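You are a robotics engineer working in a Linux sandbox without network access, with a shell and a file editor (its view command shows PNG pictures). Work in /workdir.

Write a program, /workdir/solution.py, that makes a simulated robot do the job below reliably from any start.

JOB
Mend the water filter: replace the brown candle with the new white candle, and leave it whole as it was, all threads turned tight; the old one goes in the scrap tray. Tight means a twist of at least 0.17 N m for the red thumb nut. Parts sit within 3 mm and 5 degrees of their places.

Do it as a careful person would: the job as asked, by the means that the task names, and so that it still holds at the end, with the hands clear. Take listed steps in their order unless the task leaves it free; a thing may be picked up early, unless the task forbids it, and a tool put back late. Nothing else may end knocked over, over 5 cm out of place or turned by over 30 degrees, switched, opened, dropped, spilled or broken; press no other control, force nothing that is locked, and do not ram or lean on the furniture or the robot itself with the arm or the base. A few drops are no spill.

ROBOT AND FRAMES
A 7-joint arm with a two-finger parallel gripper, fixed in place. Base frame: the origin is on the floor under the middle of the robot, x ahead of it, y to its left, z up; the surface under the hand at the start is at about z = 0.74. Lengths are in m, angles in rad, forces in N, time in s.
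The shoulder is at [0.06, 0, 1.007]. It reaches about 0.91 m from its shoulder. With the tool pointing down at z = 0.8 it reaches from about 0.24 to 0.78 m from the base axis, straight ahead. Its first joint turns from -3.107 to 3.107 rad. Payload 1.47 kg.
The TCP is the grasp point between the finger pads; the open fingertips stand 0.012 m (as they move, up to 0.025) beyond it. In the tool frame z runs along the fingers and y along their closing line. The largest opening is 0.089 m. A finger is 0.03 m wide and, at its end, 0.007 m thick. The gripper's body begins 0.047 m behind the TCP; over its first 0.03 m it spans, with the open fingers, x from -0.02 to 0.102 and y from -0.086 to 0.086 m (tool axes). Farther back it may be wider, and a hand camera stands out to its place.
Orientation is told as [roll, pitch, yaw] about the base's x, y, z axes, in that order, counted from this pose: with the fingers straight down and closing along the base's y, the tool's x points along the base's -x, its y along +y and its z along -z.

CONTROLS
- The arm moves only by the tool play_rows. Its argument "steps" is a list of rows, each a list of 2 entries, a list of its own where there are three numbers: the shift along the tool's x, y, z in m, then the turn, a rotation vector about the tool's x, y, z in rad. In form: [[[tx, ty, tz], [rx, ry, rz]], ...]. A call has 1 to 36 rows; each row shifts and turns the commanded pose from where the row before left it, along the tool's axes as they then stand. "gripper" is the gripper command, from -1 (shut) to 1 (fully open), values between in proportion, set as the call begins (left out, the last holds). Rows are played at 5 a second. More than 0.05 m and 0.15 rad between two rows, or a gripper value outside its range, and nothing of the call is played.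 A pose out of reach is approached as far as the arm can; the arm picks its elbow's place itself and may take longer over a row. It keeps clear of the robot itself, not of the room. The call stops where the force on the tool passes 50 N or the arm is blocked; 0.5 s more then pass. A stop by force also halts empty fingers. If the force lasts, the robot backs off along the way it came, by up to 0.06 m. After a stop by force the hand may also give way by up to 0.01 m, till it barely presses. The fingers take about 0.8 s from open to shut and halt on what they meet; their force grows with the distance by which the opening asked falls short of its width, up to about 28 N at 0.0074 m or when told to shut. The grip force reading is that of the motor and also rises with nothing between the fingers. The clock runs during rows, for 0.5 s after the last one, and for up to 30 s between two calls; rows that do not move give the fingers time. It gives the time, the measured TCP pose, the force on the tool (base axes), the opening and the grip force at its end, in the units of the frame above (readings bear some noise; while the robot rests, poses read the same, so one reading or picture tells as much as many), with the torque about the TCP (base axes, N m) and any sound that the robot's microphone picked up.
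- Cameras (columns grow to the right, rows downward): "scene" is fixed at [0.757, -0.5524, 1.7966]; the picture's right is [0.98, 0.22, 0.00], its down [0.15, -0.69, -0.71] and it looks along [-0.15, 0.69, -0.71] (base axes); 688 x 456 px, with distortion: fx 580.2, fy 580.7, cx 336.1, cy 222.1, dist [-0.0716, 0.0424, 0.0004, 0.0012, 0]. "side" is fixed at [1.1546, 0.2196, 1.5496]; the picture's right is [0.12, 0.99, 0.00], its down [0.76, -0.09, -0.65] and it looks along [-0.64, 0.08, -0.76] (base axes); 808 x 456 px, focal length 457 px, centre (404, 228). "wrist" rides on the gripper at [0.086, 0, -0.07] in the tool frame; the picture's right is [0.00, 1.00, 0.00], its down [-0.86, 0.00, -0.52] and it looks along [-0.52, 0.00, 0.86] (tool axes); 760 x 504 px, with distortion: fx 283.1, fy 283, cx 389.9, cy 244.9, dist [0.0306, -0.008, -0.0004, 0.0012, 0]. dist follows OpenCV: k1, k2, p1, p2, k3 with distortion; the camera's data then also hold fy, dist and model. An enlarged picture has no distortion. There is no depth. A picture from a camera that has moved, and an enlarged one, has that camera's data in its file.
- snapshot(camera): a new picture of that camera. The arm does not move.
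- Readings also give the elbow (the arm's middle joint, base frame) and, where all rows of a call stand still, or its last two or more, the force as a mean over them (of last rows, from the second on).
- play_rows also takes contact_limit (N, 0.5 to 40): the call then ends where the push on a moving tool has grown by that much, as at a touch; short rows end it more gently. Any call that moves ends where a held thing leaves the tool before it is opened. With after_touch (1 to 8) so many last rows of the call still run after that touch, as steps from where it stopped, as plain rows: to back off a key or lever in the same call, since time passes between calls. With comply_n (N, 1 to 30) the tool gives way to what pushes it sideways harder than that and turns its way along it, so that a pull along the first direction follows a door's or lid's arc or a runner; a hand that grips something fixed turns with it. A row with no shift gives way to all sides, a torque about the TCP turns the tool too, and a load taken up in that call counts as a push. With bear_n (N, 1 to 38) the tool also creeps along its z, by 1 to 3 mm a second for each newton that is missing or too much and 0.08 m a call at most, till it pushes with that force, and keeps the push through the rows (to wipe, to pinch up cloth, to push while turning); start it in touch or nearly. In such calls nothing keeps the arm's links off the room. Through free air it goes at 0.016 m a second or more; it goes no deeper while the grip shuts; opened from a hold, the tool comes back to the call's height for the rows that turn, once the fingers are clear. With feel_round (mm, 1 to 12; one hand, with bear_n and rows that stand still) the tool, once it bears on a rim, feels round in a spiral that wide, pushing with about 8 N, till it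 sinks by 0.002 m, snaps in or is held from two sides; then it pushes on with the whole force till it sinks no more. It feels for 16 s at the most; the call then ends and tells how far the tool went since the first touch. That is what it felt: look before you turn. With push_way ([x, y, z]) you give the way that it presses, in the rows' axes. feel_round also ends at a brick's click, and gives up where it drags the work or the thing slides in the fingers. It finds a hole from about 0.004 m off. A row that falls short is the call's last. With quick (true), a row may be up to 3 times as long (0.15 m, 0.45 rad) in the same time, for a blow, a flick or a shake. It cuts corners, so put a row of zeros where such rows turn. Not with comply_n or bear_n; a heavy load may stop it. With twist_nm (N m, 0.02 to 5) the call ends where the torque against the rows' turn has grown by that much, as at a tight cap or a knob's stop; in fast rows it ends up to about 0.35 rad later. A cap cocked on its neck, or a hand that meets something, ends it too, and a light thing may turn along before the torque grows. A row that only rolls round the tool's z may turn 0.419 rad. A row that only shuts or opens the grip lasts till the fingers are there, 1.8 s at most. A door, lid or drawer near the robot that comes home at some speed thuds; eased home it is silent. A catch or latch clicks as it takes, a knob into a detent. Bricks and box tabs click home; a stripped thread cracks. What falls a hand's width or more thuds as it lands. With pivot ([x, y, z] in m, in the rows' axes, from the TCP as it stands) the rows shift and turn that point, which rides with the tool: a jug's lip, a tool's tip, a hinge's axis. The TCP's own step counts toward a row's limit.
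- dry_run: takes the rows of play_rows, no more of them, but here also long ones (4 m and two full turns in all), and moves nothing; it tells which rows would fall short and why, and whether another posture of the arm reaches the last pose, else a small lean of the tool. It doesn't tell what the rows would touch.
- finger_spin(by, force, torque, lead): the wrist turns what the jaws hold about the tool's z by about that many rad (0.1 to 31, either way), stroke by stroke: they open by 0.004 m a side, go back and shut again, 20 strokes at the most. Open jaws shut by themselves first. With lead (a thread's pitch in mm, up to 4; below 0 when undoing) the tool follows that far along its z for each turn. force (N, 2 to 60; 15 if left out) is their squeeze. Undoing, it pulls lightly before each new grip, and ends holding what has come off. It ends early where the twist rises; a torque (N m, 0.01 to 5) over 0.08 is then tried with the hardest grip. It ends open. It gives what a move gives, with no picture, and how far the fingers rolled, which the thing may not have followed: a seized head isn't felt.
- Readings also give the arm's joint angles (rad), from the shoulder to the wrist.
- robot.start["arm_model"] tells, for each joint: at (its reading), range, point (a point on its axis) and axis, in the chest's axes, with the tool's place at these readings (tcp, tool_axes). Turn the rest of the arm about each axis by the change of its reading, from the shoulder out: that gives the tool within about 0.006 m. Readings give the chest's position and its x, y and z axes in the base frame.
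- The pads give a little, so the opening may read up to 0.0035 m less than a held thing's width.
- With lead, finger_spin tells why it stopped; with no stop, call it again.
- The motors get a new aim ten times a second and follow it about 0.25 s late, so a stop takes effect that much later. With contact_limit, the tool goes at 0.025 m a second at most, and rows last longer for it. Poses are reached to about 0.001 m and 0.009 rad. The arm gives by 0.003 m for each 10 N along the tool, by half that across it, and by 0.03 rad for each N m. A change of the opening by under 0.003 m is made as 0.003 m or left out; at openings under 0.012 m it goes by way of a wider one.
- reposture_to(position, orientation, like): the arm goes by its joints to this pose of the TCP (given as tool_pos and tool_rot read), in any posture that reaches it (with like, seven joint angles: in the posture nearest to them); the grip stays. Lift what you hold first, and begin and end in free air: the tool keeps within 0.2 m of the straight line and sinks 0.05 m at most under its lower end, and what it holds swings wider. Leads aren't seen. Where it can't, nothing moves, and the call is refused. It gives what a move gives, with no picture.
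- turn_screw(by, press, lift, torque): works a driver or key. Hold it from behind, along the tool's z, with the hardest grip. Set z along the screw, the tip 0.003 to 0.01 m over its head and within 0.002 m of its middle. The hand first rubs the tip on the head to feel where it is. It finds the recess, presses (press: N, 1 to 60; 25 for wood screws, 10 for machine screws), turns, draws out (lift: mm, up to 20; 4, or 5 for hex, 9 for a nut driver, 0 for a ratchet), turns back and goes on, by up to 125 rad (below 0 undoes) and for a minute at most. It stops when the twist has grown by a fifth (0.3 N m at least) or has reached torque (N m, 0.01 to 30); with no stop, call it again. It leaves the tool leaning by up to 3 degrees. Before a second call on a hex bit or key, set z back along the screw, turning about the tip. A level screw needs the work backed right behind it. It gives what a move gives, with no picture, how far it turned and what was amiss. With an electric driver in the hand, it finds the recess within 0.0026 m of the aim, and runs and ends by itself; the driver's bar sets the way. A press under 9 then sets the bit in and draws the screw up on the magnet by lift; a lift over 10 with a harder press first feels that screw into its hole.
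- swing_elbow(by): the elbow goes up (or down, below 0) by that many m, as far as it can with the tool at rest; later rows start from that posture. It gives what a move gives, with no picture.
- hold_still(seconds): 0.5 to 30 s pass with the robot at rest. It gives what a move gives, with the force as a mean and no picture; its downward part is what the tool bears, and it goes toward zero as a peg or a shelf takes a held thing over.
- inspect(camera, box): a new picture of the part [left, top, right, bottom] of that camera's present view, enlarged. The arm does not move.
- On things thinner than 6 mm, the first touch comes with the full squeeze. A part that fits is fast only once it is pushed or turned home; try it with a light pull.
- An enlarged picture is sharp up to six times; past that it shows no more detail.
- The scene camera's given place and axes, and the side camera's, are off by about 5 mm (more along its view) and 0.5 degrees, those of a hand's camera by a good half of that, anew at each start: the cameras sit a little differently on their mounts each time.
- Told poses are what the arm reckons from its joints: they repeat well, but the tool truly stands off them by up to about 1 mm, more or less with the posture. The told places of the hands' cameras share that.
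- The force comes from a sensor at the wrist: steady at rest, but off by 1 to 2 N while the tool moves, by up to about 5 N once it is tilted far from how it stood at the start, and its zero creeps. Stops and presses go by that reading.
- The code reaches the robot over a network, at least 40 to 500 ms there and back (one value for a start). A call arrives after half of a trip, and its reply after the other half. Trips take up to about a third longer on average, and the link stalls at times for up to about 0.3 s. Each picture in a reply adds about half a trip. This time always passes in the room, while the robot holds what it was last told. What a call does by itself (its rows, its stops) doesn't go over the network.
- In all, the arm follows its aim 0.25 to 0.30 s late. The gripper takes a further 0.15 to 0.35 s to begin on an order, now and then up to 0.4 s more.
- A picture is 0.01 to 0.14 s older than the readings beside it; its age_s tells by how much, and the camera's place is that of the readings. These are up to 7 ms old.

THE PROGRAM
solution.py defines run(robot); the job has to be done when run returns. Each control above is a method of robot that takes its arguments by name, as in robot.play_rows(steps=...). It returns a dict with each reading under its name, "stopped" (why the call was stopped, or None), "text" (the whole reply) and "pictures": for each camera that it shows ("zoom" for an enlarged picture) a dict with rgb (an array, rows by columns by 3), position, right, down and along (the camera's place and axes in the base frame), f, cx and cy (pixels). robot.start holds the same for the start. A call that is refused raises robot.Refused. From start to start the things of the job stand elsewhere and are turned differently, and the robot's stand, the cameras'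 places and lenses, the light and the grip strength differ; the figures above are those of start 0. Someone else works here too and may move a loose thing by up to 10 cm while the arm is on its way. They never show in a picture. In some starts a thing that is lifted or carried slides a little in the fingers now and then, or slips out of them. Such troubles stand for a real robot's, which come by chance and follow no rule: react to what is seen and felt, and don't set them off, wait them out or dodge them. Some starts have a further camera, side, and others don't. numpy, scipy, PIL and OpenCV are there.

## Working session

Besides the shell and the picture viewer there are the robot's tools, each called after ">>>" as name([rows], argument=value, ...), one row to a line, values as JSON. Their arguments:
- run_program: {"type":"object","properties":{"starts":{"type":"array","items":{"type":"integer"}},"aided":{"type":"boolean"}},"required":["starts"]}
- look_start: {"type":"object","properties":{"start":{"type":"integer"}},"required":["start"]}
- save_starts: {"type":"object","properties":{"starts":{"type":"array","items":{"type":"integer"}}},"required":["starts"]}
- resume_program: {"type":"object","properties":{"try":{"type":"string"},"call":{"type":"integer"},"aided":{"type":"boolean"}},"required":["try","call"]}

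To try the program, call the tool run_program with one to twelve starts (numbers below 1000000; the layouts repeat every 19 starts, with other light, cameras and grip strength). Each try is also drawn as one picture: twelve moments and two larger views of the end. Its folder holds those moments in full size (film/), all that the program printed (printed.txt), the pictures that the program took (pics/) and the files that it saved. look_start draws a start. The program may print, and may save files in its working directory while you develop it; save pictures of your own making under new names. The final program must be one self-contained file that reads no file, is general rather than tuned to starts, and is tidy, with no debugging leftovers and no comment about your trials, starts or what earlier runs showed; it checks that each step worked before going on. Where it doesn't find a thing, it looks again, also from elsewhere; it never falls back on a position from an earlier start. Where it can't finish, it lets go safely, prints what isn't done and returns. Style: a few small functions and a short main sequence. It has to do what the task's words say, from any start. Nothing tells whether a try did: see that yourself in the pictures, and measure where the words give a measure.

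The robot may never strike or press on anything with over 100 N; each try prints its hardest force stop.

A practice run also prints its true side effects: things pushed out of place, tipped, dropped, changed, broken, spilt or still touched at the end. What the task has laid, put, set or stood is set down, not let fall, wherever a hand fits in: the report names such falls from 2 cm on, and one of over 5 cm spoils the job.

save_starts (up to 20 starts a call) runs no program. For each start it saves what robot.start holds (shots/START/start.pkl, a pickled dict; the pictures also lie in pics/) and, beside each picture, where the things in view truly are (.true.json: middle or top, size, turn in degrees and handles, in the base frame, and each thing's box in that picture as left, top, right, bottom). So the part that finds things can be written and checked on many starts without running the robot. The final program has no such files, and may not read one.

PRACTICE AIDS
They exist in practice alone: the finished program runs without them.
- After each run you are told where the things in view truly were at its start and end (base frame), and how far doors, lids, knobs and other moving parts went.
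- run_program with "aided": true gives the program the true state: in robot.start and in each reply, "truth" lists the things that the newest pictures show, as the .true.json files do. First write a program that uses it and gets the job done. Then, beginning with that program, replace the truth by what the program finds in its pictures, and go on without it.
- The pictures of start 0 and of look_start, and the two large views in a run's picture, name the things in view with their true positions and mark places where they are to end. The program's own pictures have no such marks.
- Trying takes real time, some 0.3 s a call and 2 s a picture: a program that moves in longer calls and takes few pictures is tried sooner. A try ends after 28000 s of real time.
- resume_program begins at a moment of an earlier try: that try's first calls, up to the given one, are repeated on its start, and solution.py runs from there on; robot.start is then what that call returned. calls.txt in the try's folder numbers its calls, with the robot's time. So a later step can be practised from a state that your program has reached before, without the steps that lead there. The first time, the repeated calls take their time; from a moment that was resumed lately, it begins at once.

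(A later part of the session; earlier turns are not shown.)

>>> run_program(starts=[1,5,14,9], aided=true)

```text
start 1: the program ran to its end; ended at 72 s after 54 calls; force stops 0; side effects: none; picture: runs/008_start1/film.png
truly, at the start (base frame, m): filter base middle [0.566, 0.185, 0.814], turned -42.0 degrees; white candle middle [0.488, 0.342, 0.78], turned -69.0 degrees; filter housing middle [0.572, 0.191, 0.821], turned -42.0 degrees; red thumb nut middle [0.537, 0.222, 0.88], turned -42.0 degrees; red thumb nut middle [0.606, 0.16, 0.88], turned -42.0 degrees; brown candle middle [0.572, 0.191, 0.81], turned -42.0 degrees; scrap tray top [0.748, 0.057, 0.744], turned -22.0 degrees; milk powder sachet middle [0.503, 0.1, 0.748], turned -42.0 degrees
truly, at the end (base frame, m): filter base middle [0.566, 0.185, 0.814], turned -42.0 degrees; white candle middle [0.487, 0.342, 0.78], turned -69.0 degrees; filter housing middle [0.572, 0.191, 0.821], turned -42.0 degrees; red thumb nut middle [0.537, 0.222, 0.88], turned -42.0 degrees; red thumb nut middle [0.606, 0.16, 0.88], turned -42.0 degrees; brown candle middle [0.572, 0.191, 0.81], turned -42.0 degrees; scrap tray top [0.748, 0.057, 0.744], turned -22.0 degrees; milk powder sachet middle [0.503, 0.1, 0.748], turned -42.0 degrees; scrap tray middle [0.748, 0.057, 0.751], turned -22.0 degrees; water filter leaflet middle [0.549, 0.519, 0.883], turned -42.0 degrees
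truly, parts that move: locking tab turns from 0 (shut) to 90 (open) degrees: -0 at the start, -0 to -0 on the way, -0 at the end; locking tongue turns from 0 (shut) to 60 (open) degrees: -6 at the start, -6 to -6 on the way, -6 at the end; lamp shade turns from -50 (shut) to 40 (open) degrees: 0 at the start, 0 to 0 on the way, 0 at the end
4 p [0.4876, 0.3421, 0.9701] r [-0.003, -0.005, -0.729] F [0.3, -0.2, 0.0] T [0.03, 0.05, -0.01] o 0.0888 g 0.0 j7 -1.724  
go t 32.0 p [0.4876, 0.3417, 0.8603] r [-0.004, -0.004, -0.731] F [0.2, -0.1, 0.2] T [0.02, 0.02, -0.02] o 0.0888 g 0.0 j7 -1.712  
go t 35.1 p [0.487, 0.3415, 0.8121] r [-0.004, -0.004, -0.731] F [0.4, 0.0, 0.1] T [0.0, 0.07, -0.01] o 0.0888 g 0.1 j7 -1.705  
grip t 37.6 p [0.487, 0.3416, 0.8125] r [-0.004, -0.004, -0.731] F [0.5, 0.0, 0.3] T [-0.01, 0.05, -0.01] o 0.0352 g 28.4 j7 -1.705  
go t 39.2 p [0.4876, 0.3418, 0.9498] r [-0.004, -0.004, -0.731] F [0.3, 0.0, -0.5] T [-0.01, 0.04, -0.02] o 0.0352 g 27.7 j7 -1.714  
go t 41.1 p [0.4872, 0.3415, 0.8301] r [-0.004, -0.004, -0.731] F [0.1, -0.3, -0.7] T [0.04, 0.03, -0.02] o 0.0352 g 27.9 j7 -1.714  
go t 43.0 p [0.4876, 0.3422, 0.8124] r [-0.004, -0.004, -0.731] F [0.1, -0.4, 0.4] T [0.03, 0.03, -0.02] o 0.0352 g 28.3 j7 -1.71 STOP stopped in row 3: the force on the tool changed by as much as was asked; the commanded pose now lies on the row's line, as far along as the tool got
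grip t 44.5 p [0.487, 0.3419, 0.8124] r [-0.004, -0.004, -0.731] F [0.3, -0.2, 0.0] T [0.03, 0.05, -0.01] o 0.0603 g 0.0 j7 -1.71  
go t 46.1 p [0.487, 0.3406, 0.9701] r [-0.001, -0.002, -0.731] F [0.3, 0.0, 0.3] T [-0.02, 0.04, -0.01] o 0.0603 g 0.0 j7 -1.721  
go t 49.5 p [0.4712, 0.0781, 0.9283] r [-0.005, 0.006, -2.527] F [0.3, -0.2, 0.3] T [0.02, 0.04, -0.02] o 0.0603 g 0.1 j7 -0.415  
go t 52.8 p [0.4717, 0.0781, 0.9285] r [-0.004, 0.0, 1.974] F [0.3, -0.2, 0.2] T [0.02, 0.04, -0.02] o 0.0603 g 0.1 j7 1.358  
grip t 54.3 p [0.4717, 0.0781, 0.9285] r [-0.004, 0.0, 1.976] F [0.2, -0.1, 0.3] T [0.02, 0.02, -0.02] o 0.0352 g 0.1 j7 1.356  
go t 58.2 p [0.4716, 0.078, 0.9283] r [-0.002, 0.002, -2.52] F [0.0, -0.1, 0.1] T [0.0, 0.01, -0.01] o 0.0352 g 0.2 j7 -0.422  
go t 61.5 p [0.4716, 0.078, 0.9285] r [-0.003, -0.006, 1.971] F [0.5, -0.2, 0.3] T [0.03, 0.06, -0.01] o 0.0352 g 0.1 j7 1.353  
grip t 62.8 p [0.4716, 0.0782, 0.9287] r [-0.003, -0.006, 1.972] F [0.3, 0.0, 0.1] T [-0.01, 0.06, 0.0] o 0.0562 g 0.0 j7 1.351  
go t 67.9 p [0.4716, 0.0778, 0.9285] r [-0.005, 0.005, -1.733] F [0.2, 0.0, 0.0] T [-0.01, 0.04, -0.01] o 0.0562 g 0.1 j7 -1.203  
go t 70.2 p [0.4717, 0.0784, 0.9284] r [-0.007, 0.005, -2.74] F [0.4, -0.1, 0.0] T [0.01, 0.07, 0.0] o 0.0562 g 0.1 j7 -0.202  
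grip t 71.7 p [0.4718, 0.0783, 0.9284] r [-0.007, 0.005, -2.739] F [0.1, 0.1, 0.1] T [-0.01, 0.03, -0.01] o 0.0355 g 0.1 j7 -0.202

start 5: the program ran to its end; ended at 77 s after 54 calls; force stops 0; side effects: none; picture: runs/008_start5/film.png
truly, at the start (base frame, m): filter base middle [0.529, 0.314, 0.814], turned -37.0 degrees; white candle middle [0.382, 0.466, 0.78], turned -55.0 degrees; filter housing middle [0.534, 0.32, 0.821], turned -37.0 degrees; red thumb nut middle [0.497, 0.347, 0.88], turned -37.0 degrees; red thumb nut middle [0.571, 0.292, 0.88], turned -37.0 degrees; brown candle middle [0.534, 0.32, 0.81], turned -37.0 degrees; scrap tray top [0.657, 0.215, 0.744], turned -45.0 degrees; milk powder sachet middle [0.474, 0.223, 0.748], turned -37.0 degrees; water filter leaflet middle [0.455, 0.659, 0.883], turned -44.0 degrees
truly, at the end (base frame, m): filter base middle [0.529, 0.314, 0.814], turned -37.0 degrees; white candle middle [0.382, 0.466, 0.78], turned -55.0 degrees; filter housing middle [0.534, 0.32, 0.821], turned -37.0 degrees; red thumb nut middle [0.497, 0.347, 0.88], turned -37.0 degrees; red thumb nut middle [0.571, 0.292, 0.88], turned -37.0 degrees; brown candle middle [0.534, 0.32, 0.81], turned -37.0 degrees; scrap tray top [0.657, 0.215, 0.744], turned -45.0 degrees; milk powder sachet middle [0.474, 0.223, 0.748], turned -37.0 degrees; scrap tray middle [0.657, 0.215, 0.751], turned -45.0 degrees
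truly, parts that move: locking tab turns from 0 (shut) to 90 (open) degrees: -0 at the start, -0 to -0 on the way, -0 at the end; locking tongue turns from 0 (shut) to 60 (open) degrees: -6 at the start, -6 to -6 on the way, -6 at the end; cardboard box lid turns from 0 (shut) to 180 (open) degrees: 179.5 at the start, 179.5 to 179.5 on the way, 179.5 at the end; lamp shade turns from -50 (shut) to 40 (open) degrees: 0 at the start, 0 to 0 on the way, 0 at the end
 o 0.0889 g 0.1 j7 -0.494  
go t 34.9 p [0.3828, 0.4648, 0.9693] r [0.003, -0.007, -0.644] F [0.2, -0.3, 0.1] T [0.04, 0.03, 0.01] o 0.0889 g 0.0 j7 -1.553  
go t 37.8 p [0.3832, 0.4643, 0.86] r [0.003, -0.005, -0.647] F [0.3, 0.0, 0.2] T [0.01, 0.05, 0.0] o 0.0889 g 0.1 j7 -1.555  
go t 41.8 p [0.3836, 0.4646, 0.812] r [0.003, -0.005, -0.647] F [-0.2, -0.1, 0.2] T [0.01, -0.03, 0.0] o 0.0889 g 0.0 j7 -1.571  
grip t 45.5 p [0.3836, 0.4646, 0.8123] r [0.003, -0.005, -0.647] F [0.0, 0.2, 0.1] T [-0.03, 0.01, 0.0] o 0.0355 g 27.6 j7 -1.571  
go t 48.0 p [0.383, 0.4643, 0.9489] r [0.003, -0.005, -0.647] F [-0.2, -0.2, -0.9] T [0.03, -0.02, 0.0] o 0.0355 g 27.6 j7 -1.546  
go t 50.6 p [0.3838, 0.4644, 0.8295] r [0.005, -0.005, -0.647] F [-0.3, 0.4, -0.5] T [-0.05, -0.04, 0.0] o 0.0355 g 27.8 j7 -1.567  
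go t 52.7 p [0.384, 0.4648, 0.8123] r [0.003, -0.005, -0.647] F [0.0, 0.2, 0.5] T [-0.04, 0.02, 0.0] o 0.0355 g 27.1 j7 -1.566 STOP stopped in row 3: the force on the tool changed by as much as was asked; the commanded pose now lies on the row's line, as far along as the tool got
grip t 54.4 p [0.3829, 0.4645, 0.8123] r [0.003, -0.005, -0.647] F [0.0, 0.0, 0.0] T [0.0, 0.0, 0.01] o 0.0597 g 0.1 j7 -1.566  
go t 56.4 p [0.3832, 0.4637, 0.9709] r [0.005, -0.005, -0.647] F [0.0, -0.1, 0.2] T [0.01, 0.01, 0.0] o 0.0597 g 0.1 j7 -1.545  
go t 59.4 p [0.4436, 0.2007, 0.9306] r [-0.002, 0.004, -0.956] F [0.2, 0.0, 0.1] T [0.0, 0.03, 0.0] o 0.0597 g 0.0 j7 -1.688  
go t 61.0 p [0.4437, 0.2007, 0.9307] r [-0.002, 0.004, -1.267] F [0.1, 0.0, -0.2] T [0.0, 0.01, 0.0] o 0.0597 g 0.2 j7 -1.377  
grip t 62.7 p [0.4437, 0.2007, 0.9307] r [-0.002, 0.004, -1.266] F [0.1, -0.2, 0.0] T [0.03, 0.01, 0.0] o 0.0355 g 0.1 j7 -1.381  
go t 65.5 p [0.4436, 0.2007, 0.9308] r [0.0, 0.004, -0.96] F [-0.1, 0.1, -0.1] T [-0.02, -0.01, 0.0] o 0.0355 g 0.2 j7 -1.686  
go t 67.0 p [0.4437, 0.2007, 0.9308] r [-0.002, 0.003, -1.272] F [0.0, -0.2, 0.2] T [0.03, 0.01, 0.0] o 0.0355 g 0.1 j7 -1.374  
grip t 68.6 p [0.4437, 0.2007, 0.9308] r [-0.002, 0.004, -1.27] F [-0.1, -0.1, 0.2] T [0.01, 0.0, 0.0] o 0.0558 g 0.1 j7 -1.375  
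go t 71.5 p [0.4438, 0.2007, 0.9309] r [-0.002, 0.002, -1.744] F [0.1, -0.1, 0.1] T [0.01, 0.01, 0.01] o 0.0558 g 0.1 j7 -0.906  
go t 74.1 p [0.4436, 0.2007, 0.9301] r [0.0, 0.0, -2.843] F [0.1, -0.1, 0.0] T [0.01, 0.01, 0.0] o 0.0558 g 0.1 j7 0.194  
grip t 75.8 p [0.4435, 0.2006, 0.9301] r [0.0, 0.0, -2.841] F [0.0, -0.1, 0.1] T [0.01, 0.0, 0.0] o 0.0355 g 0.1 j7 0.192

start 14: the program ran to its end; ended at 71 s after 54 calls; force stops 0; side effects: none; picture: runs/008_start14/film.png
truly, at the start (base frame, m): filter base middle [0.675, 0.259, 0.814], turned -57.0 degrees; white candle middle [0.553, 0.415, 0.78], turned -60.0 degrees; filter housing middle [0.682, 0.263, 0.821], turned -57.0 degrees; red thumb nut middle [0.656, 0.302, 0.88], turned -57.0 degrees; red thumb nut middle [0.707, 0.225, 0.88], turned -57.0 degrees; brown candle middle [0.682, 0.263, 0.81], turned -57.0 degrees; scrap tray top [0.821, 0.159, 0.744], turned -31.0 degrees
truly, at the end (base frame, m): filter base middle [0.675, 0.259, 0.814], turned -57.0 degrees; white candle middle [0.554, 0.414, 0.78], turned -60.0 degrees; filter housing middle [0.682, 0.263, 0.821], turned -57.0 degrees; red thumb nut middle [0.656, 0.302, 0.88], turned -57.0 degrees; red thumb nut middle [0.707, 0.225, 0.88], turned -57.0 degrees; brown candle middle [0.682, 0.263, 0.81], turned -57.0 degrees; scrap tray top [0.821, 0.159, 0.744], turned -31.0 degrees; milk powder sachet middle [0.593, 0.192, 0.748], turned -57.0 degrees; scrap tray middle [0.821, 0.159, 0.751], turned -31.0 degrees; water filter leaflet middle [0.626, 0.597, 0.883], turned -42.0 degrees
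truly, parts that move: locking tab turns from 0 (shut) to 90 (open) degrees: -0 at the start, -0 to -0 on the way, -0 at the end; locking tongue turns from 0 (shut) to 60 (open) degrees: -6 at the start, -6 to -6 on the way, -6 at the end; cardboard box lid turns from 0 (shut) to 180 (open) degrees: 179.5 at the start, 179.5 to 179.5 on the way, 179.5 at the end; lamp shade turns from -50 (shut) to 40 (open) degrees: 0 at the start, 0 to 0 on the way, 0 at the end
 [-0.05, 0.0, 0.0] o 0.0888 g 0.0 j7 -0.304  
go t 31.5 p [0.5526, 0.4146, 0.971] r [0.0, 0.004, -0.986] F [-0.2, -0.2, 0.2] T [0.03, -0.04, 0.0] o 0.0888 g 0.0 j7 -1.461  
go t 33.5 p [0.5529, 0.4147, 0.8601] r [-0.002, 0.004, -0.988] F [0.2, 0.0, -0.1] T [0.0, 0.03, 0.01] o 0.0888 g 0.1 j7 -1.471  
go t 37.2 p [0.5526, 0.4144, 0.8126] r [-0.002, 0.003, -0.99] F [-0.2, 0.2, -0.1] T [-0.02, -0.04, 0.0] o 0.0888 g 0.0 j7 -1.47  
grip t 40.6 p [0.5526, 0.4145, 0.8128] r [-0.001, 0.004, -0.988] F [0.0, 0.0, 0.2] T [0.0, -0.01, 0.0] o 0.0355 g 27.2 j7 -1.47  
go t 42.3 p [0.5525, 0.4145, 0.9506] r [-0.001, 0.004, -0.988] F [0.0, -0.2, -0.6] T [0.04, -0.01, 0.0] o 0.0355 g 27.3 j7 -1.459  
go t 45.3 p [0.5531, 0.4145, 0.8313] r [0.0, 0.004, -0.988] F [0.1, -0.1, -0.9] T [0.01, 0.01, 0.0] o 0.0355 g 27.2 j7 -1.471  
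go t 47.2 p [0.5534, 0.4146, 0.8126] r [-0.001, 0.004, -0.988] F [0.1, -0.1, 0.5] T [-0.01, 0.05, 0.0] o 0.0355 g 28.0 j7 -1.47 STOP stopped in row 3: the force on the tool changed by as much as was asked; the commanded pose now lies on the row's line, as far along as the tool got
grip t 49.8 p [0.5522, 0.4142, 0.8117] r [-0.001, 0.004, -0.988] F [0.0, 0.0, 0.1] T [0.0, 0.0, 0.0] o 0.0595 g 0.0 j7 -1.468  
go t 52.2 p [0.5525, 0.4147, 0.9679] r [-0.001, 0.004, -0.988] F [0.0, 0.0, -0.1] T [0.0, -0.01, -0.01] o 0.0595 g 0.0 j7 -1.456  
go t 55.0 p [0.5538, 0.1825, 0.9292] r [0.002, 0.0, -1.164] F [0.1, 0.0, 0.1] T [-0.01, 0.01, 0.0] o 0.0595 g 0.1 j7 -1.642  
go t 57.0 p [0.5546, 0.1813, 0.9293] r [0.002, 0.0, -1.332] F [0.0, 0.0, 0.0] T [0.0, 0.01, 0.0] o 0.0595 g 0.0 j7 -1.478  
grip t 58.6 p [0.5545, 0.1812, 0.9293] r [0.002, 0.0, -1.332] F [0.0, 0.1, -0.1] T [-0.01, 0.0, 0.0] o 0.0355 g 0.1 j7 -1.478  
go t 60.6 p [0.5544, 0.1815, 0.9292] r [0.002, 0.0, -1.164] F [-0.3, 0.1, 0.1] T [-0.01, -0.03, 0.0] o 0.0355 g 0.0 j7 -1.642  
go t 61.9 p [0.5545, 0.1814, 0.9292] r [0.002, 0.002, -1.335] F [0.0, 0.0, 0.0] T [-0.01, -0.01, 0.0] o 0.0355 g 0.0 j7 -1.491  
grip t 63.2 p [0.5544, 0.1815, 0.9292] r [0.002, 0.0, -1.334] F [0.0, 0.1, 0.0] T [-0.01, 0.01, 0.0] o 0.0556 g 0.1 j7 -1.491  
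go t 65.9 p [0.5544, 0.1815, 0.9293] r [0.002, 0.0, -1.957] F [0.0, -0.1, 0.1] T [0.01, 0.01, -0.01] o 0.0556 g 0.0 j7 -0.874  
go t 68.1 p [0.5542, 0.1814, 0.9284] r [0.0, 0.0, -2.901] F [0.1, 0.0, 0.0] T [0.0, 0.01, 0.0] o 0.0556 g 0.0 j7 0.054  
grip t 69.7 p [0.5542, 0.1814, 0.9296] r [0.0, 0.0, -2.903] F [0.2, -0.1, 0.0] T [0.01, 0.03, 0.0] o 0.0355 g 0.1 j7 0.056

start 9: the program ran to its end; ended at 72 s after 54 calls; force stops 0; side effects: none; picture: runs/008_start9/film.png
truly, at the start (base frame, m): filter base middle [0.538, 0.328, 0.814], turned -43.0 degrees; white candle middle [0.436, 0.442, 0.78], turned -49.0 degrees; filter housing middle [0.543, 0.333, 0.821], turned -43.0 degrees; red thumb nut middle [0.509, 0.365, 0.88], turned -43.0 degrees; red thumb nut middle [0.577, 0.302, 0.88], turned -43.0 degrees; brown candle middle [0.543, 0.333, 0.81], turned -43.0 degrees; scrap tray top [0.625, 0.178, 0.744], turned -56.0 degrees; milk powder sachet middle [0.473, 0.243, 0.748], turned -43.0 degrees; scrap tray middle [0.625, 0.178, 0.751], turned -56.0 degrees
truly, at the end (base frame, m): filter base middle [0.538, 0.328, 0.814], turned -43.0 degrees; white candle middle [0.436, 0.442, 0.78], turned -49.0 degrees; filter housing middle [0.543, 0.333, 0.821], turned -43.0 degrees; red thumb nut middle [0.509, 0.365, 0.88], turned -43.0 degrees; red thumb nut middle [0.577, 0.302, 0.88], turned -43.0 degrees; brown candle middle [0.543, 0.333, 0.81], turned -43.0 degrees; scrap tray top [0.625, 0.178, 0.744], turned -56.0 degrees; milk powder sachet middle [0.473, 0.243, 0.748], turned -43.0 degrees; scrap tray middle [0.625, 0.178, 0.751], turned -56.0 degrees; water filter leaflet middle [0.49, 0.641, 0.883], turned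 -39.0 degrees
truly, parts that move: locking tab turns from 0 (shut) to 90 (open) degrees: -0 at the start, -0 to -0 on the way, -0 at the end; locking tongue turns from 0 (shut) to 60 (open) degrees: -6 at the start, -6 to -6 on the way, -6 at the end; lamp shade turns from -50 (shut) to 40 (open) degrees: 0 at the start, 0 to 0 on the way, 0 at the end
58  
go t 29.9 p [0.4368, 0.4418, 0.9697] r [0.002, -0.002, -0.749] F [0.6, 0.0, 0.3] T [0.02, 0.05, -0.01] o 0.0888 g 0.0 j7 -1.534  
go t 31.9 p [0.4359, 0.4411, 0.8584] r [0.0, -0.002, -0.75] F [0.3, -0.2, -0.2] T [0.04, 0.03, -0.02] o 0.0888 g 0.1 j7 -1.527  
go t 35.5 p [0.4365, 0.4412, 0.8111] r [0.0, -0.002, -0.75] F [0.2, -0.1, -0.2] T [0.02, 0.02, -0.01] o 0.0888 g 0.0 j7 -1.524  
grip t 38.8 p [0.4366, 0.4412, 0.8114] r [0.0, -0.002, -0.75] F [0.0, -0.2, -0.1] T [0.04, 0.01, -0.01] o 0.0356 g 27.6 j7 -1.524  
go t 40.6 p [0.4356, 0.4409, 0.9489] r [0.0, -0.002, -0.75] F [0.1, -0.2, -0.7] T [0.04, 0.01, -0.01] o 0.0356 g 26.8 j7 -1.531  
go t 43.0 p [0.4365, 0.4415, 0.83] r [0.004, -0.002, -0.75] F [0.2, -0.3, -0.7] T [0.05, 0.02, 0.0] o 0.0356 g 27.7 j7 -1.524  
go t 44.9 p [0.4366, 0.4413, 0.8112] r [0.002, 0.0, -0.75] F [0.0, 0.2, 0.1] T [0.02, 0.0, -0.01] o 0.0356 g 27.5 j7 -1.524 STOP stopped in row 3: the force on the tool changed by as much as was asked; the commanded pose now lies on the row's line, as far along as the tool got
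grip t 46.4 p [0.4366, 0.4413, 0.8112] r [0.002, -0.002, -0.75] F [0.3, 0.1, 0.0] T [-0.02, 0.03, -0.01] o 0.0595 g 0.1 j7 -1.522  
go t 48.0 p [0.4362, 0.4411, 0.9693] r [0.002, 0.0, -0.75] F [0.0, 0.0, -0.8] T [0.01, -0.01, -0.01] o 0.0595 g 0.0 j7 -1.517  
go t 50.8 p [0.4401, 0.2232, 0.9307] r [0.002, -0.002, -2.061] F [0.2, -0.3, 0.1] T [0.04, 0.02, -0.01] o 0.0595 g 0.1 j7 -0.539  
go t 53.6 p [0.4405, 0.2231, 0.931] r [0.002, -0.002, 2.913] F [0.0, 0.1, -0.3] T [-0.02, -0.01, -0.01] o 0.0595 g 0.1 j7 0.763  
grip t 55.1 p [0.4405, 0.2231, 0.931] r [0.002, -0.002, 2.915] F [-0.1, 0.0, -0.2] T [0.01, -0.01, -0.01] o 0.0356 g 0.0 j7 0.761  
go t 58.8 p [0.4403, 0.2233, 0.931] r [0.002, -0.002, -2.058] F [0.0, -0.2, 0.0] T [0.03, 0.0, -0.02] o 0.0356 g 0.1 j7 -0.545  
go t 61.6 p [0.4406, 0.223, 0.9304] r [0.002, -0.002, 2.911] F [-0.2, 0.0, -0.2] T [0.01, -0.02, -0.01] o 0.0356 g 0.1 j7 0.763  
grip t 63.3 p [0.4406, 0.2231, 0.9305] r [0.002, -0.002, 2.913] F [0.2, -0.1, 0.1] T [0.02, 0.02, -0.01] o 0.0556 g 0.1 j7 0.761  
go t 68.0 p [0.4401, 0.224, 0.9306] r [0.004, -0.001, -1.272] F [0.0, -0.2, -0.1] T [0.02, 0.0, -0.01] o 0.0556 g 0.1 j7 -1.33  
go t 69.6 p [0.4403, 0.2236, 0.9307] r [0.003, -0.003, -1.8] F [-0.2, -0.3, -0.1] T [0.05, -0.03, -0.01] o 0.0556 g 0.0 j7 -0.805  
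grip t 71.1 p [0.4402, 0.2237, 0.9307] r [0.003, -0.004, -1.796] F [-0.2, -0.1, 0.0] T [0.02, -0.03, -0.01] o 0.0356 g 0.0 j7 -0.806
```

```bash
cd /workdir; ls runs; d=$(ls -d runs/*start1 | tail -1); cut -c1-700 $d/printed.txt | head -30; ls $d/pics/*.png | xargs -n1 basename | tr '\n' ' '
```

```text
002_start7
003_start7
004_start7
005_start7
006_start7
007_start7
008_start1
008_start14
008_start5
008_start9
{'stopped': None, 'text': 'would fall short: row 1 (row 1: joint 1 at its end (1 is at the shoulder); short by 0.307 m and 0.0 rad; no clear posture reaches the last pose from here)', 'would fall short': 'row 1 (row 1: joint 1 at its end (1 is at the shoulder); short by 0.307 m and 0.0 rad; no clear posture reaches the last pose from here)', 'truth': [{'name': 'filter base', 'centre': [0.566, 0.185, 0.814], 'size': [0.15, 0.151, 0.148], 'yaw': -42.0, 'tilt': 0, 'foot_top_z': [0.74, 0.888]}, {'name': 'white candle', 'centre': [0.488, 0.342, 0.78], 'size': [0.036, 0.036, 0.08], 'yaw': -69.0, 'tilt': 0, 'foot_top_z': [0.74, 0.82]}, {'name': 'filter housing', 'centre': [0.572, 0.191, 0.821], 'si
 t 5.9 p [0.4915, 0.102, 1.08] r [0.001, 0.0, -0.735] F [0.1, -0.2, 0.0] T [0.03, -0.01, -0.01] o 0.0888 g 0.0 j7 -2.187  
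[0.126, -0.122, 0.099, 1.85, 0.014, 1.412, -2.187]
go t 7.9 p [0.572, 0.1916, 0.9307] r [0.0, 0.0, -0.128] F [0.0, 0.0, 0.7] T [0.01, -0.02, -0.02] o 0.0888 g 0.1 j7 -2.639  
go t 10.3 p [0.5715, 0.191, 0.9303] r [0.0, 0.0, -0.878] F [0.2, 0.2, 0.0] T [-0.04, 0.02, -0.01] o 0.0888 g 0.1 j7 -1.904  
go t 12.3 p [0.5714, 0.1914, 0.9303] r [0.0, 0.0, -1.632] F [0.3, 0.1, 0.0] T [-0.01, 0.03, 0.0] o 0.0888 g 0.1 j7 -1.168  
go t 14.5 p [0.5715, 0.1908, 0.9298] r [0.0, 0.002, -2.332] F [0.3, -0.2, 0.1] T [0.02, 0.05, -0.02] o 0.0888 g 0.1 j7 -0.482  
go t 16.4 p [0.5717, 0.1904, 0.9302] r [0.0, 0.002, -3.032] F [0.1, 0.1, -0.1] T [-0.02, 0.02, -0.01] o 0.0888 g 0.1 j7 0.201  
go t 19.0 p [0.5716, 0.1909, 0.9299] r [-0.003, 0.0, 2.552] F [-0.2, 0.0, 0.0] T [0.0, -0.03, -0.01] o 0.0888 g 0.1 j7 0.873  
go t 20.8 p [0.5717, 0.1904, 0.9301] r [0.0, 0.0, 1.852] F [0.0, -0.2, 0.3] T [0.02, 0.01, 0.0] o 0.0888 g 0.1 j7 1.553  
go t 22.7 p [0.5714, 0.1903, 1.0] r [0.003, 0.0, 2.206] F [0.3, 0.0, -0.3] T [0.01, 0.05, -0.02] o 0.0888 g 0.1 j7 1.227  
go t 24.0 p [0.5716, 0.1906, 1.0] r [0.003, 0.0, 2.555] F [0.2, -0.2, 0.0] T [0.02, 0.03, -0.01] o 0.0888 g 0.2 j7 0.888  
go t 27.4 p [0.5718, 0.1903, 0.9999] r [0.0, -0.002, -2.229] F [0.1, -0.2, 0.2] T [0.02, 0.02, -0.02] o 0.0888 g 0.0 j7 -0.583  
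go t 30.4 p [0.4876, 0.3421, 0.9701] r [-0.003, -0.005, -0.729] F [0.3, -0.2, 0.0] T [0.03, 0.05, -0.01] o 0.0888 g 0.0 j7 -1.724  
go t 32.0 p [0.4876, 0.3417, 0.8603] r [-0.004, -0.004, -0.731] F [0.2, -0.1, 0.2] T [0.02, 0.02, -0.02] o 0.0888 g 0.0 j7 -1.712  
go t 35.1 p [0.487, 0.3415, 0.8121] r [-0.004, -0.004, -0.731] F [0.4, 0.0, 0.1] T [0.0, 0.07, -0.01] o 0.0888 g 0.1 j7 -1.705  
grip t 37.6 p [0.487, 0.3416, 0.8125] r [-0.004, -0.004, -0.731] F [0.5, 0.0, 0.3] T [-0.01, 0.05, -0.01] o 0.0352 g 28.4 j7 -1.705  
go t 39.2 p [0.4876, 0.3418, 0.9498] r [-0.004, -0.004, -0.731] F [0.3, 0.0, -0.5] T [-0.01, 0.04, -0.02] o 0.0352 g 27.7 j7 -1.714  
go t 41.1 p [0.4872, 0.3415, 0.8301] r [-0.004, -0.004, -0.731] F [0.1, -0.3, -0.7] T [0.04, 0.03, -0.02] o 0.0352 g 27.9 j7 -1.714  
go t 43.0 p [0.4876, 0.3422, 0.8124] r [-0.004, -0.004, -0.731] F [0.1, -0.4, 0.4] T [0.03, 0.03, -0.02] o 0.0352 g 28.3 j7 -1.71 STOP stopped in row 3: the force on the tool changed by as much as was asked; the commanded pose now lies on the row's line, as far along as the tool got
grip t 44.5 p [0.487, 0.3419, 0.8124] r [-0.004, -0.004, -0.731] F [0.3, -0.2, 0.0] T [0.03, 0.05, -0.01] o 0.0603 g 0.0 j7 -1.71  
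go t 46.1 p [0.487, 0.3406, 0.9701] r [-0.001, -0.002, -0.731] F [0.3, 0.0, 0.3] T [-0.02, 0.04, -0.01] o 0.0603 g 0.0 j7 -1.721  
go t 49.5 p [0.4712, 0.0781, 0.9283] r [-0.005, 0.006, -2.527] F [0.3, -0.2, 0.3] T [0.02, 0.04, -0.02] o 0.0603 g 0.1 j7 -0.415  
go t 52.8 p [0.4717, 0.0781, 0.9285] r [-0.004, 0.0, 1.974] F [0.3, -0.2, 0.2] T [0.02, 0.04, -0.02] o 0.0603 g 0.1 j7 1.358  
grip t 54.3 p [0.4717, 0.0781, 0.9285] r [-0.004, 0.0, 1.976] F [0.2, -0.1, 0.3] T [0.02, 0.02, -0.02] o 0.0352 g 0.1 j7 1.356  
go t 58.2 p [0.4716, 0.078, 0.9283] r [-0.002, 0.002, -2.52] F [0.0, -0.1, 0.1] T [0.0, 0.01, -0.01] o 0.0352 g 0.2 j7 -0.422  
go t 61.5 p [0.4716, 0.078, 0.9285] r [-0.003, -0.006, 1.971] F [0.5, -0.2, 0.3] T [0.03, 0.06, -0.01] o 0.0352 g 0.1 j7 1.353  
grip t 62.8 p [0.4716, 0.0782, 0.9287] r [-0.003, -0.006, 1.972] F [0.3, 0.0, 0.1] T [-0.01, 0.06, 0.0] o 0.0562 g 0.0 j7 1.351  
go t 67.9 p [0.4716, 0.0778, 0.9285] r [-0.005, 0.005, -1.733] F [0.2, 0.0, 0.0] T [-0.01, 0.04, -0.01] o 0.0562 g 0.1 j7 -1.203  
go t 70.2 p [0.4717, 0.0784, 0.9284] r [-0.007, 0.005, -2.74] F [0.4, -0.1, 0.0] T [0.01, 0.07, 0.0] o 0.0562 g 0.1 j7 -0.202  
000_scene.png 000_side.png 000_wrist.png 004_wrist.png 006_wrist.png 007_zoom.png 011_wrist.png 012_zoom.png 015_wrist.png 016_zoom.png 020_wrist.png 021_zoom.png 024_wrist.png 026_zoom.png 030_wrist.png 032_wrist.png 033_zoom.png 035_wrist.png 036_zoom.png 040_wrist.png 041_zoom.png 052_zoom.png 053_wrist.png 058_zoom.png 059_wrist.png 065_zoom.png 066_wrist.png 
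```

```bash
cd /workdir; ls; ls runs; ls runs/008_start1 runs/008_start1/pics; cat w/lib0.py; cat w/mont.py; nproc; python3 -c "import cv2, scipy, numpy; print(cv2.__version__, scipy.__version__, numpy.__version__)"
```

```text
pics
runs
shots
solution.py
start0
w
002_start7
003_start7
004_start7
005_start7
006_start7
007_start7
008_start1
008_start14
008_start5
008_start9
runs/008_start1:
calls.txt
film
film.png
pics
printed.txt
solution.py

runs/008_start1/pics:
000_scene.json
000_scene.png
000_side.json
000_side.png
000_wrist.json
000_wrist.png
004_wrist.json
004_wrist.png
006_wrist.json
006_wrist.png
007_zoom.json
007_zoom.png
011_wrist.json
011_wrist.png
012_zoom.json
012_zoom.png
015_wrist.json
015_wrist.png
016_zoom.json
016_zoom.png
020_wrist.json
020_wrist.png
021_zoom.json
021_zoom.png
024_wrist.json
024_wrist.png
026_zoom.json
026_zoom.png
030_wrist.json
030_wrist.png
032_wrist.json
032_wrist.png
033_zoom.json
033_zoom.png
035_wrist.json
035_wrist.png
036_zoom.json
036_zoom.png
040_wrist.json
040_wrist.png
041_zoom.json
041_zoom.png
052_zoom.json
052_zoom.png
053_wrist.json
053_wrist.png
058_zoom.json
058_zoom.png
059_wrist.json
059_wrist.png
065_zoom.json
065_zoom.png
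066_wrist.json
066_wrist.png
import numpy as np, cv2
from scipy.spatial.transform import Rotation as Rot
R0=np.diag([-1.,1,-1])
def rot_of(rpy): return Rot.from_euler('xyz',rpy).as_matrix()@R0
class Arm:
    def __init__(s,robot):
        s.r=robot; s.last=robot.start; s.truth=robot.start.get('truth')
        s.sync()
    def sync(s):
        s.p=np.array(s.last['tool_pos']); s.R=rot_of(s.last['tool_rot'])
    def note(s,r,tag=''):
        s.last=r
        if r.get('truth'): s.truth=r['truth']
        print(tag,'t',r['clock'],'p',r['tool_pos'],'r',r['tool_rot'],'F',r['contact_force'],'T',r['wrist_torque'],'o',r['opening'],'g',r['gripper_force'],'j7',r['joint angles'][-1],'STOP' if r['stopped'] else '',r['stopped'] or '')
        return r
    def rows(s,p,R,step=0.04,ang=0.14):
        d=p-s.p; rv=Rot.from_matrix(s.R.T@R).as_rotvec()
        n=int(max(1,np.ceil(np.linalg.norm(d)/step),np.ceil(np.linalg.norm(rv)/ang)))
        out=[];Rc=s.R
        for i in range(n):
            out.append([(Rc.T@d/n).tolist(),(rv/n).tolist()]); Rc=Rc@Rot.from_rotvec(rv/n).as_matrix()
        return out
    def go(s,p,yaw=None,R=None,step=0.04,pitch=0,**kw):
        p=np.array(p,float)
        if R is None: R=s.R if yaw is None else rot_of([0,pitch,yaw])
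        rows=s.rows(p,R,step)
        for i in range(0,len(rows),36):
            r=s.note(s.r.play_rows(steps=rows[i:i+36],**kw),'go')
            if r['stopped']: s.sync(); return r
        s.p,s.R=p,R
        return r
    def grip(s,w,n=5):
        return s.note(s.r.play_rows(steps=[[[0,0,0],[0,0,0]]]*n,gripper=float(np.clip(w/0.089*2-1,-1,1))),'grip')
    def thing(s,name):
        return [t for t in s.truth if t['name']==name]
def project(pic,P):
    P=np.atleast_2d(P)-pic['position']
    c=np.stack([P@pic['right'],P@pic['down'],P@pic['along']],1)
    K=np.array([[pic['f'],0,pic['cx']],[0,pic.get('fy',pic['f']),pic['cy']],[0,0,1]])
    return cv2.projectPoints(c,np.zeros(3),np.zeros(3),K,np.array(pic.get('dist',np.zeros(5)),float))[0].reshape(-1,2)
def zoom(a,P,half,cam='wrist'):
    pic=a.r.snapshot(camera=cam)['pictures'][cam]
    u,v=project(pic,P)[0]
    u=np.clip(u,half*1.5,759-half*1.5); v=np.clip(v,half,503-half)
    return a.r.inspect(camera=cam,box=[int(u-half*1.5),int(v-half),int(u+half*1.5),int(v+half)])

def snap(a): 
    r=a.r.snapshot(camera='wrist'); a.truth=r.get('truth'); return r
def down(a,z,lim=4):
    return a.go([a.p[0],a.p[1],z],contact_limit=lim,step=0.01)
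def up(a,z,**k): return a.go([a.p[0],a.p[1],z],**k)
import sys
from PIL import Image, ImageDraw
def mont(files,out,cols,scale=1.0,labels=None):
    ims=[Image.open(f).convert('RGB') if isinstance(f,str) else Image.fromarray(f) for f in files]
    ims=[i.resize((int(i.width*scale),int(i.height*scale)),Image.LANCZOS) for i in ims]
    w=max(i.width for i in ims);h=max(i.height for i in ims)
    rows=(len(ims)+cols-1)//cols
    M=Image.new('RGB',(w*cols,h*rows))
    for k,i in enumerate(ims):
        M.paste(i,((k%cols)*w,(k//cols)*h))
        lab=labels[k] if labels else (files[k][-34:] if isinstance(files[k],str) else str(k))
        ImageDraw.Draw(M).text(((k%cols)*w+3,(k//cols)*h+3),lab,fill=(255,255,0))
    M.save(out)
if __name__=='__main__':
    mont(sys.argv[4:],sys.argv[1],int(sys.argv[2]),float(sys.argv[3]))
2
4.12.0 1.16.1 2.3.5
```

```bash
cd /workdir; cat solution.py; cat shots/1/pics/000_scene.true.json | head -c 5000
```

```text
import numpy as np, cv2
from scipy.spatial.transform import Rotation as Rot
R0=np.diag([-1.,1,-1])
def rot_of(rpy): return Rot.from_euler('xyz',rpy).as_matrix()@R0
class Arm:
    def __init__(s,robot):
        s.r=robot; s.last=robot.start; s.truth=robot.start.get('truth')
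        s.sync()
    def sync(s):
        s.p=np.array(s.last['tool_pos']); s.R=rot_of(s.last['tool_rot'])
    def note(s,r,tag=''):
        s.last=r
        if r.get('truth'): s.truth=r['truth']
        print(tag,'t',r['clock'],'p',r['tool_pos'],'r',r['tool_rot'],'F',r['contact_force'],'T',r['wrist_torque'],'o',r['opening'],'g',r['gripper_force'],'j7',r['joint angles'][-1],'STOP' if r['stopped'] else '',r['stopped'] or '')
        return r
    def rows(s,p,R,step=0.04,ang=0.14):
        d=p-s.p; rv=Rot.from_matrix(s.R.T@R).as_rotvec()
        n=int(max(1,np.ceil(np.linalg.norm(d)/step),np.ceil(np.linalg.norm(rv)/ang)))
        out=[];Rc=s.R
        for i in range(n):
            out.append([(Rc.T@d/n).tolist(),(rv/n).tolist()]); Rc=Rc@Rot.from_rotvec(rv/n).as_matrix()
        return out
    def go(s,p,yaw=None,R=None,step=0.04,pitch=0,**kw):
        p=np.array(p,float)
        if R is None: R=s.R if yaw is None else rot_of([0,pitch,yaw])
        rows=s.rows(p,R,step)
        for i in range(0,len(rows),36):
            r=s.note(s.r.play_rows(steps=rows[i:i+36],**kw),'go')
            if r['stopped']: s.sync(); return r
        s.p,s.R=p,R
        return r
    def grip(s,w,n=5):
        return s.note(s.r.play_rows(steps=[[[0,0,0],[0,0,0]]]*n,gripper=float(np.clip(w/0.089*2-1,-1,1))),'grip')
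    def thing(s,name):
        return [t for t in s.truth if t['name']==name]
def project(pic,P):
    P=np.atleast_2d(P)-pic['position']
    c=np.stack([P@pic['right'],P@pic['down'],P@pic['along']],1)
    K=np.array([[pic['f'],0,pic['cx']],[0,pic.get('fy',pic['f']),pic['cy']],[0,0,1]])
    return cv2.projectPoints(c,np.zeros(3),np.zeros(3),K,np.array(pic.get('dist',np.zeros(5)),float))[0].reshape(-1,2)
def zoom(a,P,half,cam='wrist'):
    pic=a.r.snapshot(camera=cam)['pictures'][cam]
    u,v=project(pic,P)[0]
    u=np.clip(u,half*1.5,759-half*1.5); v=np.clip(v,half,503-half)
    return a.r.inspect(camera=cam,box=[int(u-half*1.5),int(v-half),int(u+half*1.5),int(v+half)])

def snap(a): 
    r=a.r.snapshot(camera='wrist'); a.truth=r.get('truth'); return r
def down(a,z,lim=4):
    return a.go([a.p[0],a.p[1],z],contact_limit=lim,step=0.01)
def up(a,z,**k): return a.go([a.p[0],a.p[1],z],**k)
def box(a,pic,P,half):
    u,v=project(pic,P)[0]; h,w=pic['rgb'].shape[:2]
    u=np.clip(u,half*w/h,w-1-half*w/h); v=np.clip(v,half,h-1-half)
    return [int(u-half*w/h),int(v-half),int(u+half*w/h),int(v+half)]
def run(robot):
    a=Arm(robot)
    h=a.thing('filter housing')[0]; c=np.array(h['centre']); yaw=np.radians(h['yaw'])
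    w=np.array(a.thing('white candle')[0]['centre']); tray=a.thing('scrap tray')[0]; tray=np.array(tray.get('top',tray.get('centre')))
    f=np.array([-np.sin(yaw),np.cos(yaw),0])
    print(robot.dry_run(steps=[[[-0.6,0,0],[0,0,0]]]))
    p=c-0.12*f; az=np.arctan2(p[1],p[0]-0.06)
    r=robot.reposture_to(position=[p[0],p[1],1.08],orientation=[0,0,yaw],like=[az,0,0,1.8,0,1.4,az-yaw-np.pi]); a.note(r); print(r['joint angles']); a.sync()
    snap(a)
    for k,(dy,z) in enumerate(((0.6,0.93),(-0.9,0.93),(-2.3,0.93),(-3.7,0.93),(-3.0,1.0))):
        if k: a.go([c[0],c[1],z],yaw+(dy+last)/2)
        a.go([c[0],c[1],z],yaw+dy); last=dy
        zoom(a,c+[0,0,0.06],110)
    a.go([c[0],c[1],1.0],yaw-1.5)
    a.go([w[0],w[1],0.97],yaw); snap(a); up(a,0.86); zoom(a,w,110); down(a,0.812); zoom(a,w,130); a.grip(0,1); up(a,0.95); zoom(a,a.p-[0,0,0.04],130)
    up(a,0.83); down(a,0.8); a.grip(0.06,1); up(a,0.97)
    p=c-0.15*f
    for cam in ('scene','side'):
        pic=robot.start['pictures'][cam]; al=pic['along']; y=np.arctan2(al[1],al[0])
        if cam=='side': continue
        for k,g in enumerate((0.036,0.056,0.036)):
            yy=y+(np.pi/2 if k==2 else 0); yy=(yy-az+np.pi+np.pi/2)%np.pi-np.pi-np.pi/2+az+0.0
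            a.go([p[0],p[1],0.93],(yaw+yy)/2);a.go([p[0],p[1],0.93],yy); a.grip(g,1)
            robot.inspect(camera=cam,box=box(a,pic,a.p+[0,0,0.06],70)); snap(a)
{"time_s": 0.0, "things": [{"name": "filter base", "centre": [0.566, 0.185, 0.814], "size": [0.15, 0.151, 0.148], "yaw": -42.0, "tilt": 0, "foot_top_z": [0.74, 0.888], "box": [338, 208, 426, 319]}, {"name": "white candle", "centre": [0.488, 0.342, 0.78], "size": [0.036, 0.036, 0.08], "yaw": -69.0, "tilt": 0, "foot_top_z": [0.74, 0.82], "box": [359, 184, 378, 220]}, {"name": "filter housing", "centre": [0.572, 0.191, 0.821], "size": [0.12, 0.056, 0.103], "yaw": -42.0, "tilt": 0, "foot_top_z": [0.77, 0.873], "box": [362, 212, 409, 280]}, {"name": "red thumb nut", "centre": [0.537, 0.222, 0.88], "size": [0.024, 0.024, 0.015], "yaw": -42.0, "tilt": 0, "foot_top_z": [0.873, 0.888], "box": [365, 205, 380, 219]}, {"name": "red thumb nut", "centre": [0.606, 0.16, 0.88], "size": [0.024, 0.024, 0.015], "yaw": -42.0, "tilt": 0, "foot_top_z": [0.873, 0.888], "box": [391, 240, 405, 255]}, {"name": "brown candle", "centre": [0.572, 0.191, 0.81], "size": [0.036, 0.036, 0.08], "yaw": -42.0, "tilt": 0, "foot_top_z": [0.77, 0.85], "box": [371, 239, 392, 278]}, {"name": "scrap tray", "top": [0.748, 0.057, 0.744], "size": [0.104, 0.114], "yaw": -22.0}, {"name": "milk powder sachet", "centre": [0.503, 0.1, 0.748], "size": [0.068, 0.07, 0.017], "yaw": -42.0, "tilt": 0, "foot_top_z": [0.74, 0.757], "box": [304, 281, 353, 323]}]}
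```

```bash
cd /workdir; python3 w/mont.py w/m.png 2 1.0 runs/008_start1/pics/{000_scene,004_wrist,007_zoom,012_zoom,016_zoom,026_zoom}.png; python3 w/mont.py w/m2.png 2 1.0 runs/008_start1/pics/{033_zoom,041_zoom,052_zoom,058_zoom,065_zoom,053_wrist}.png
```

```text
(no output)
```

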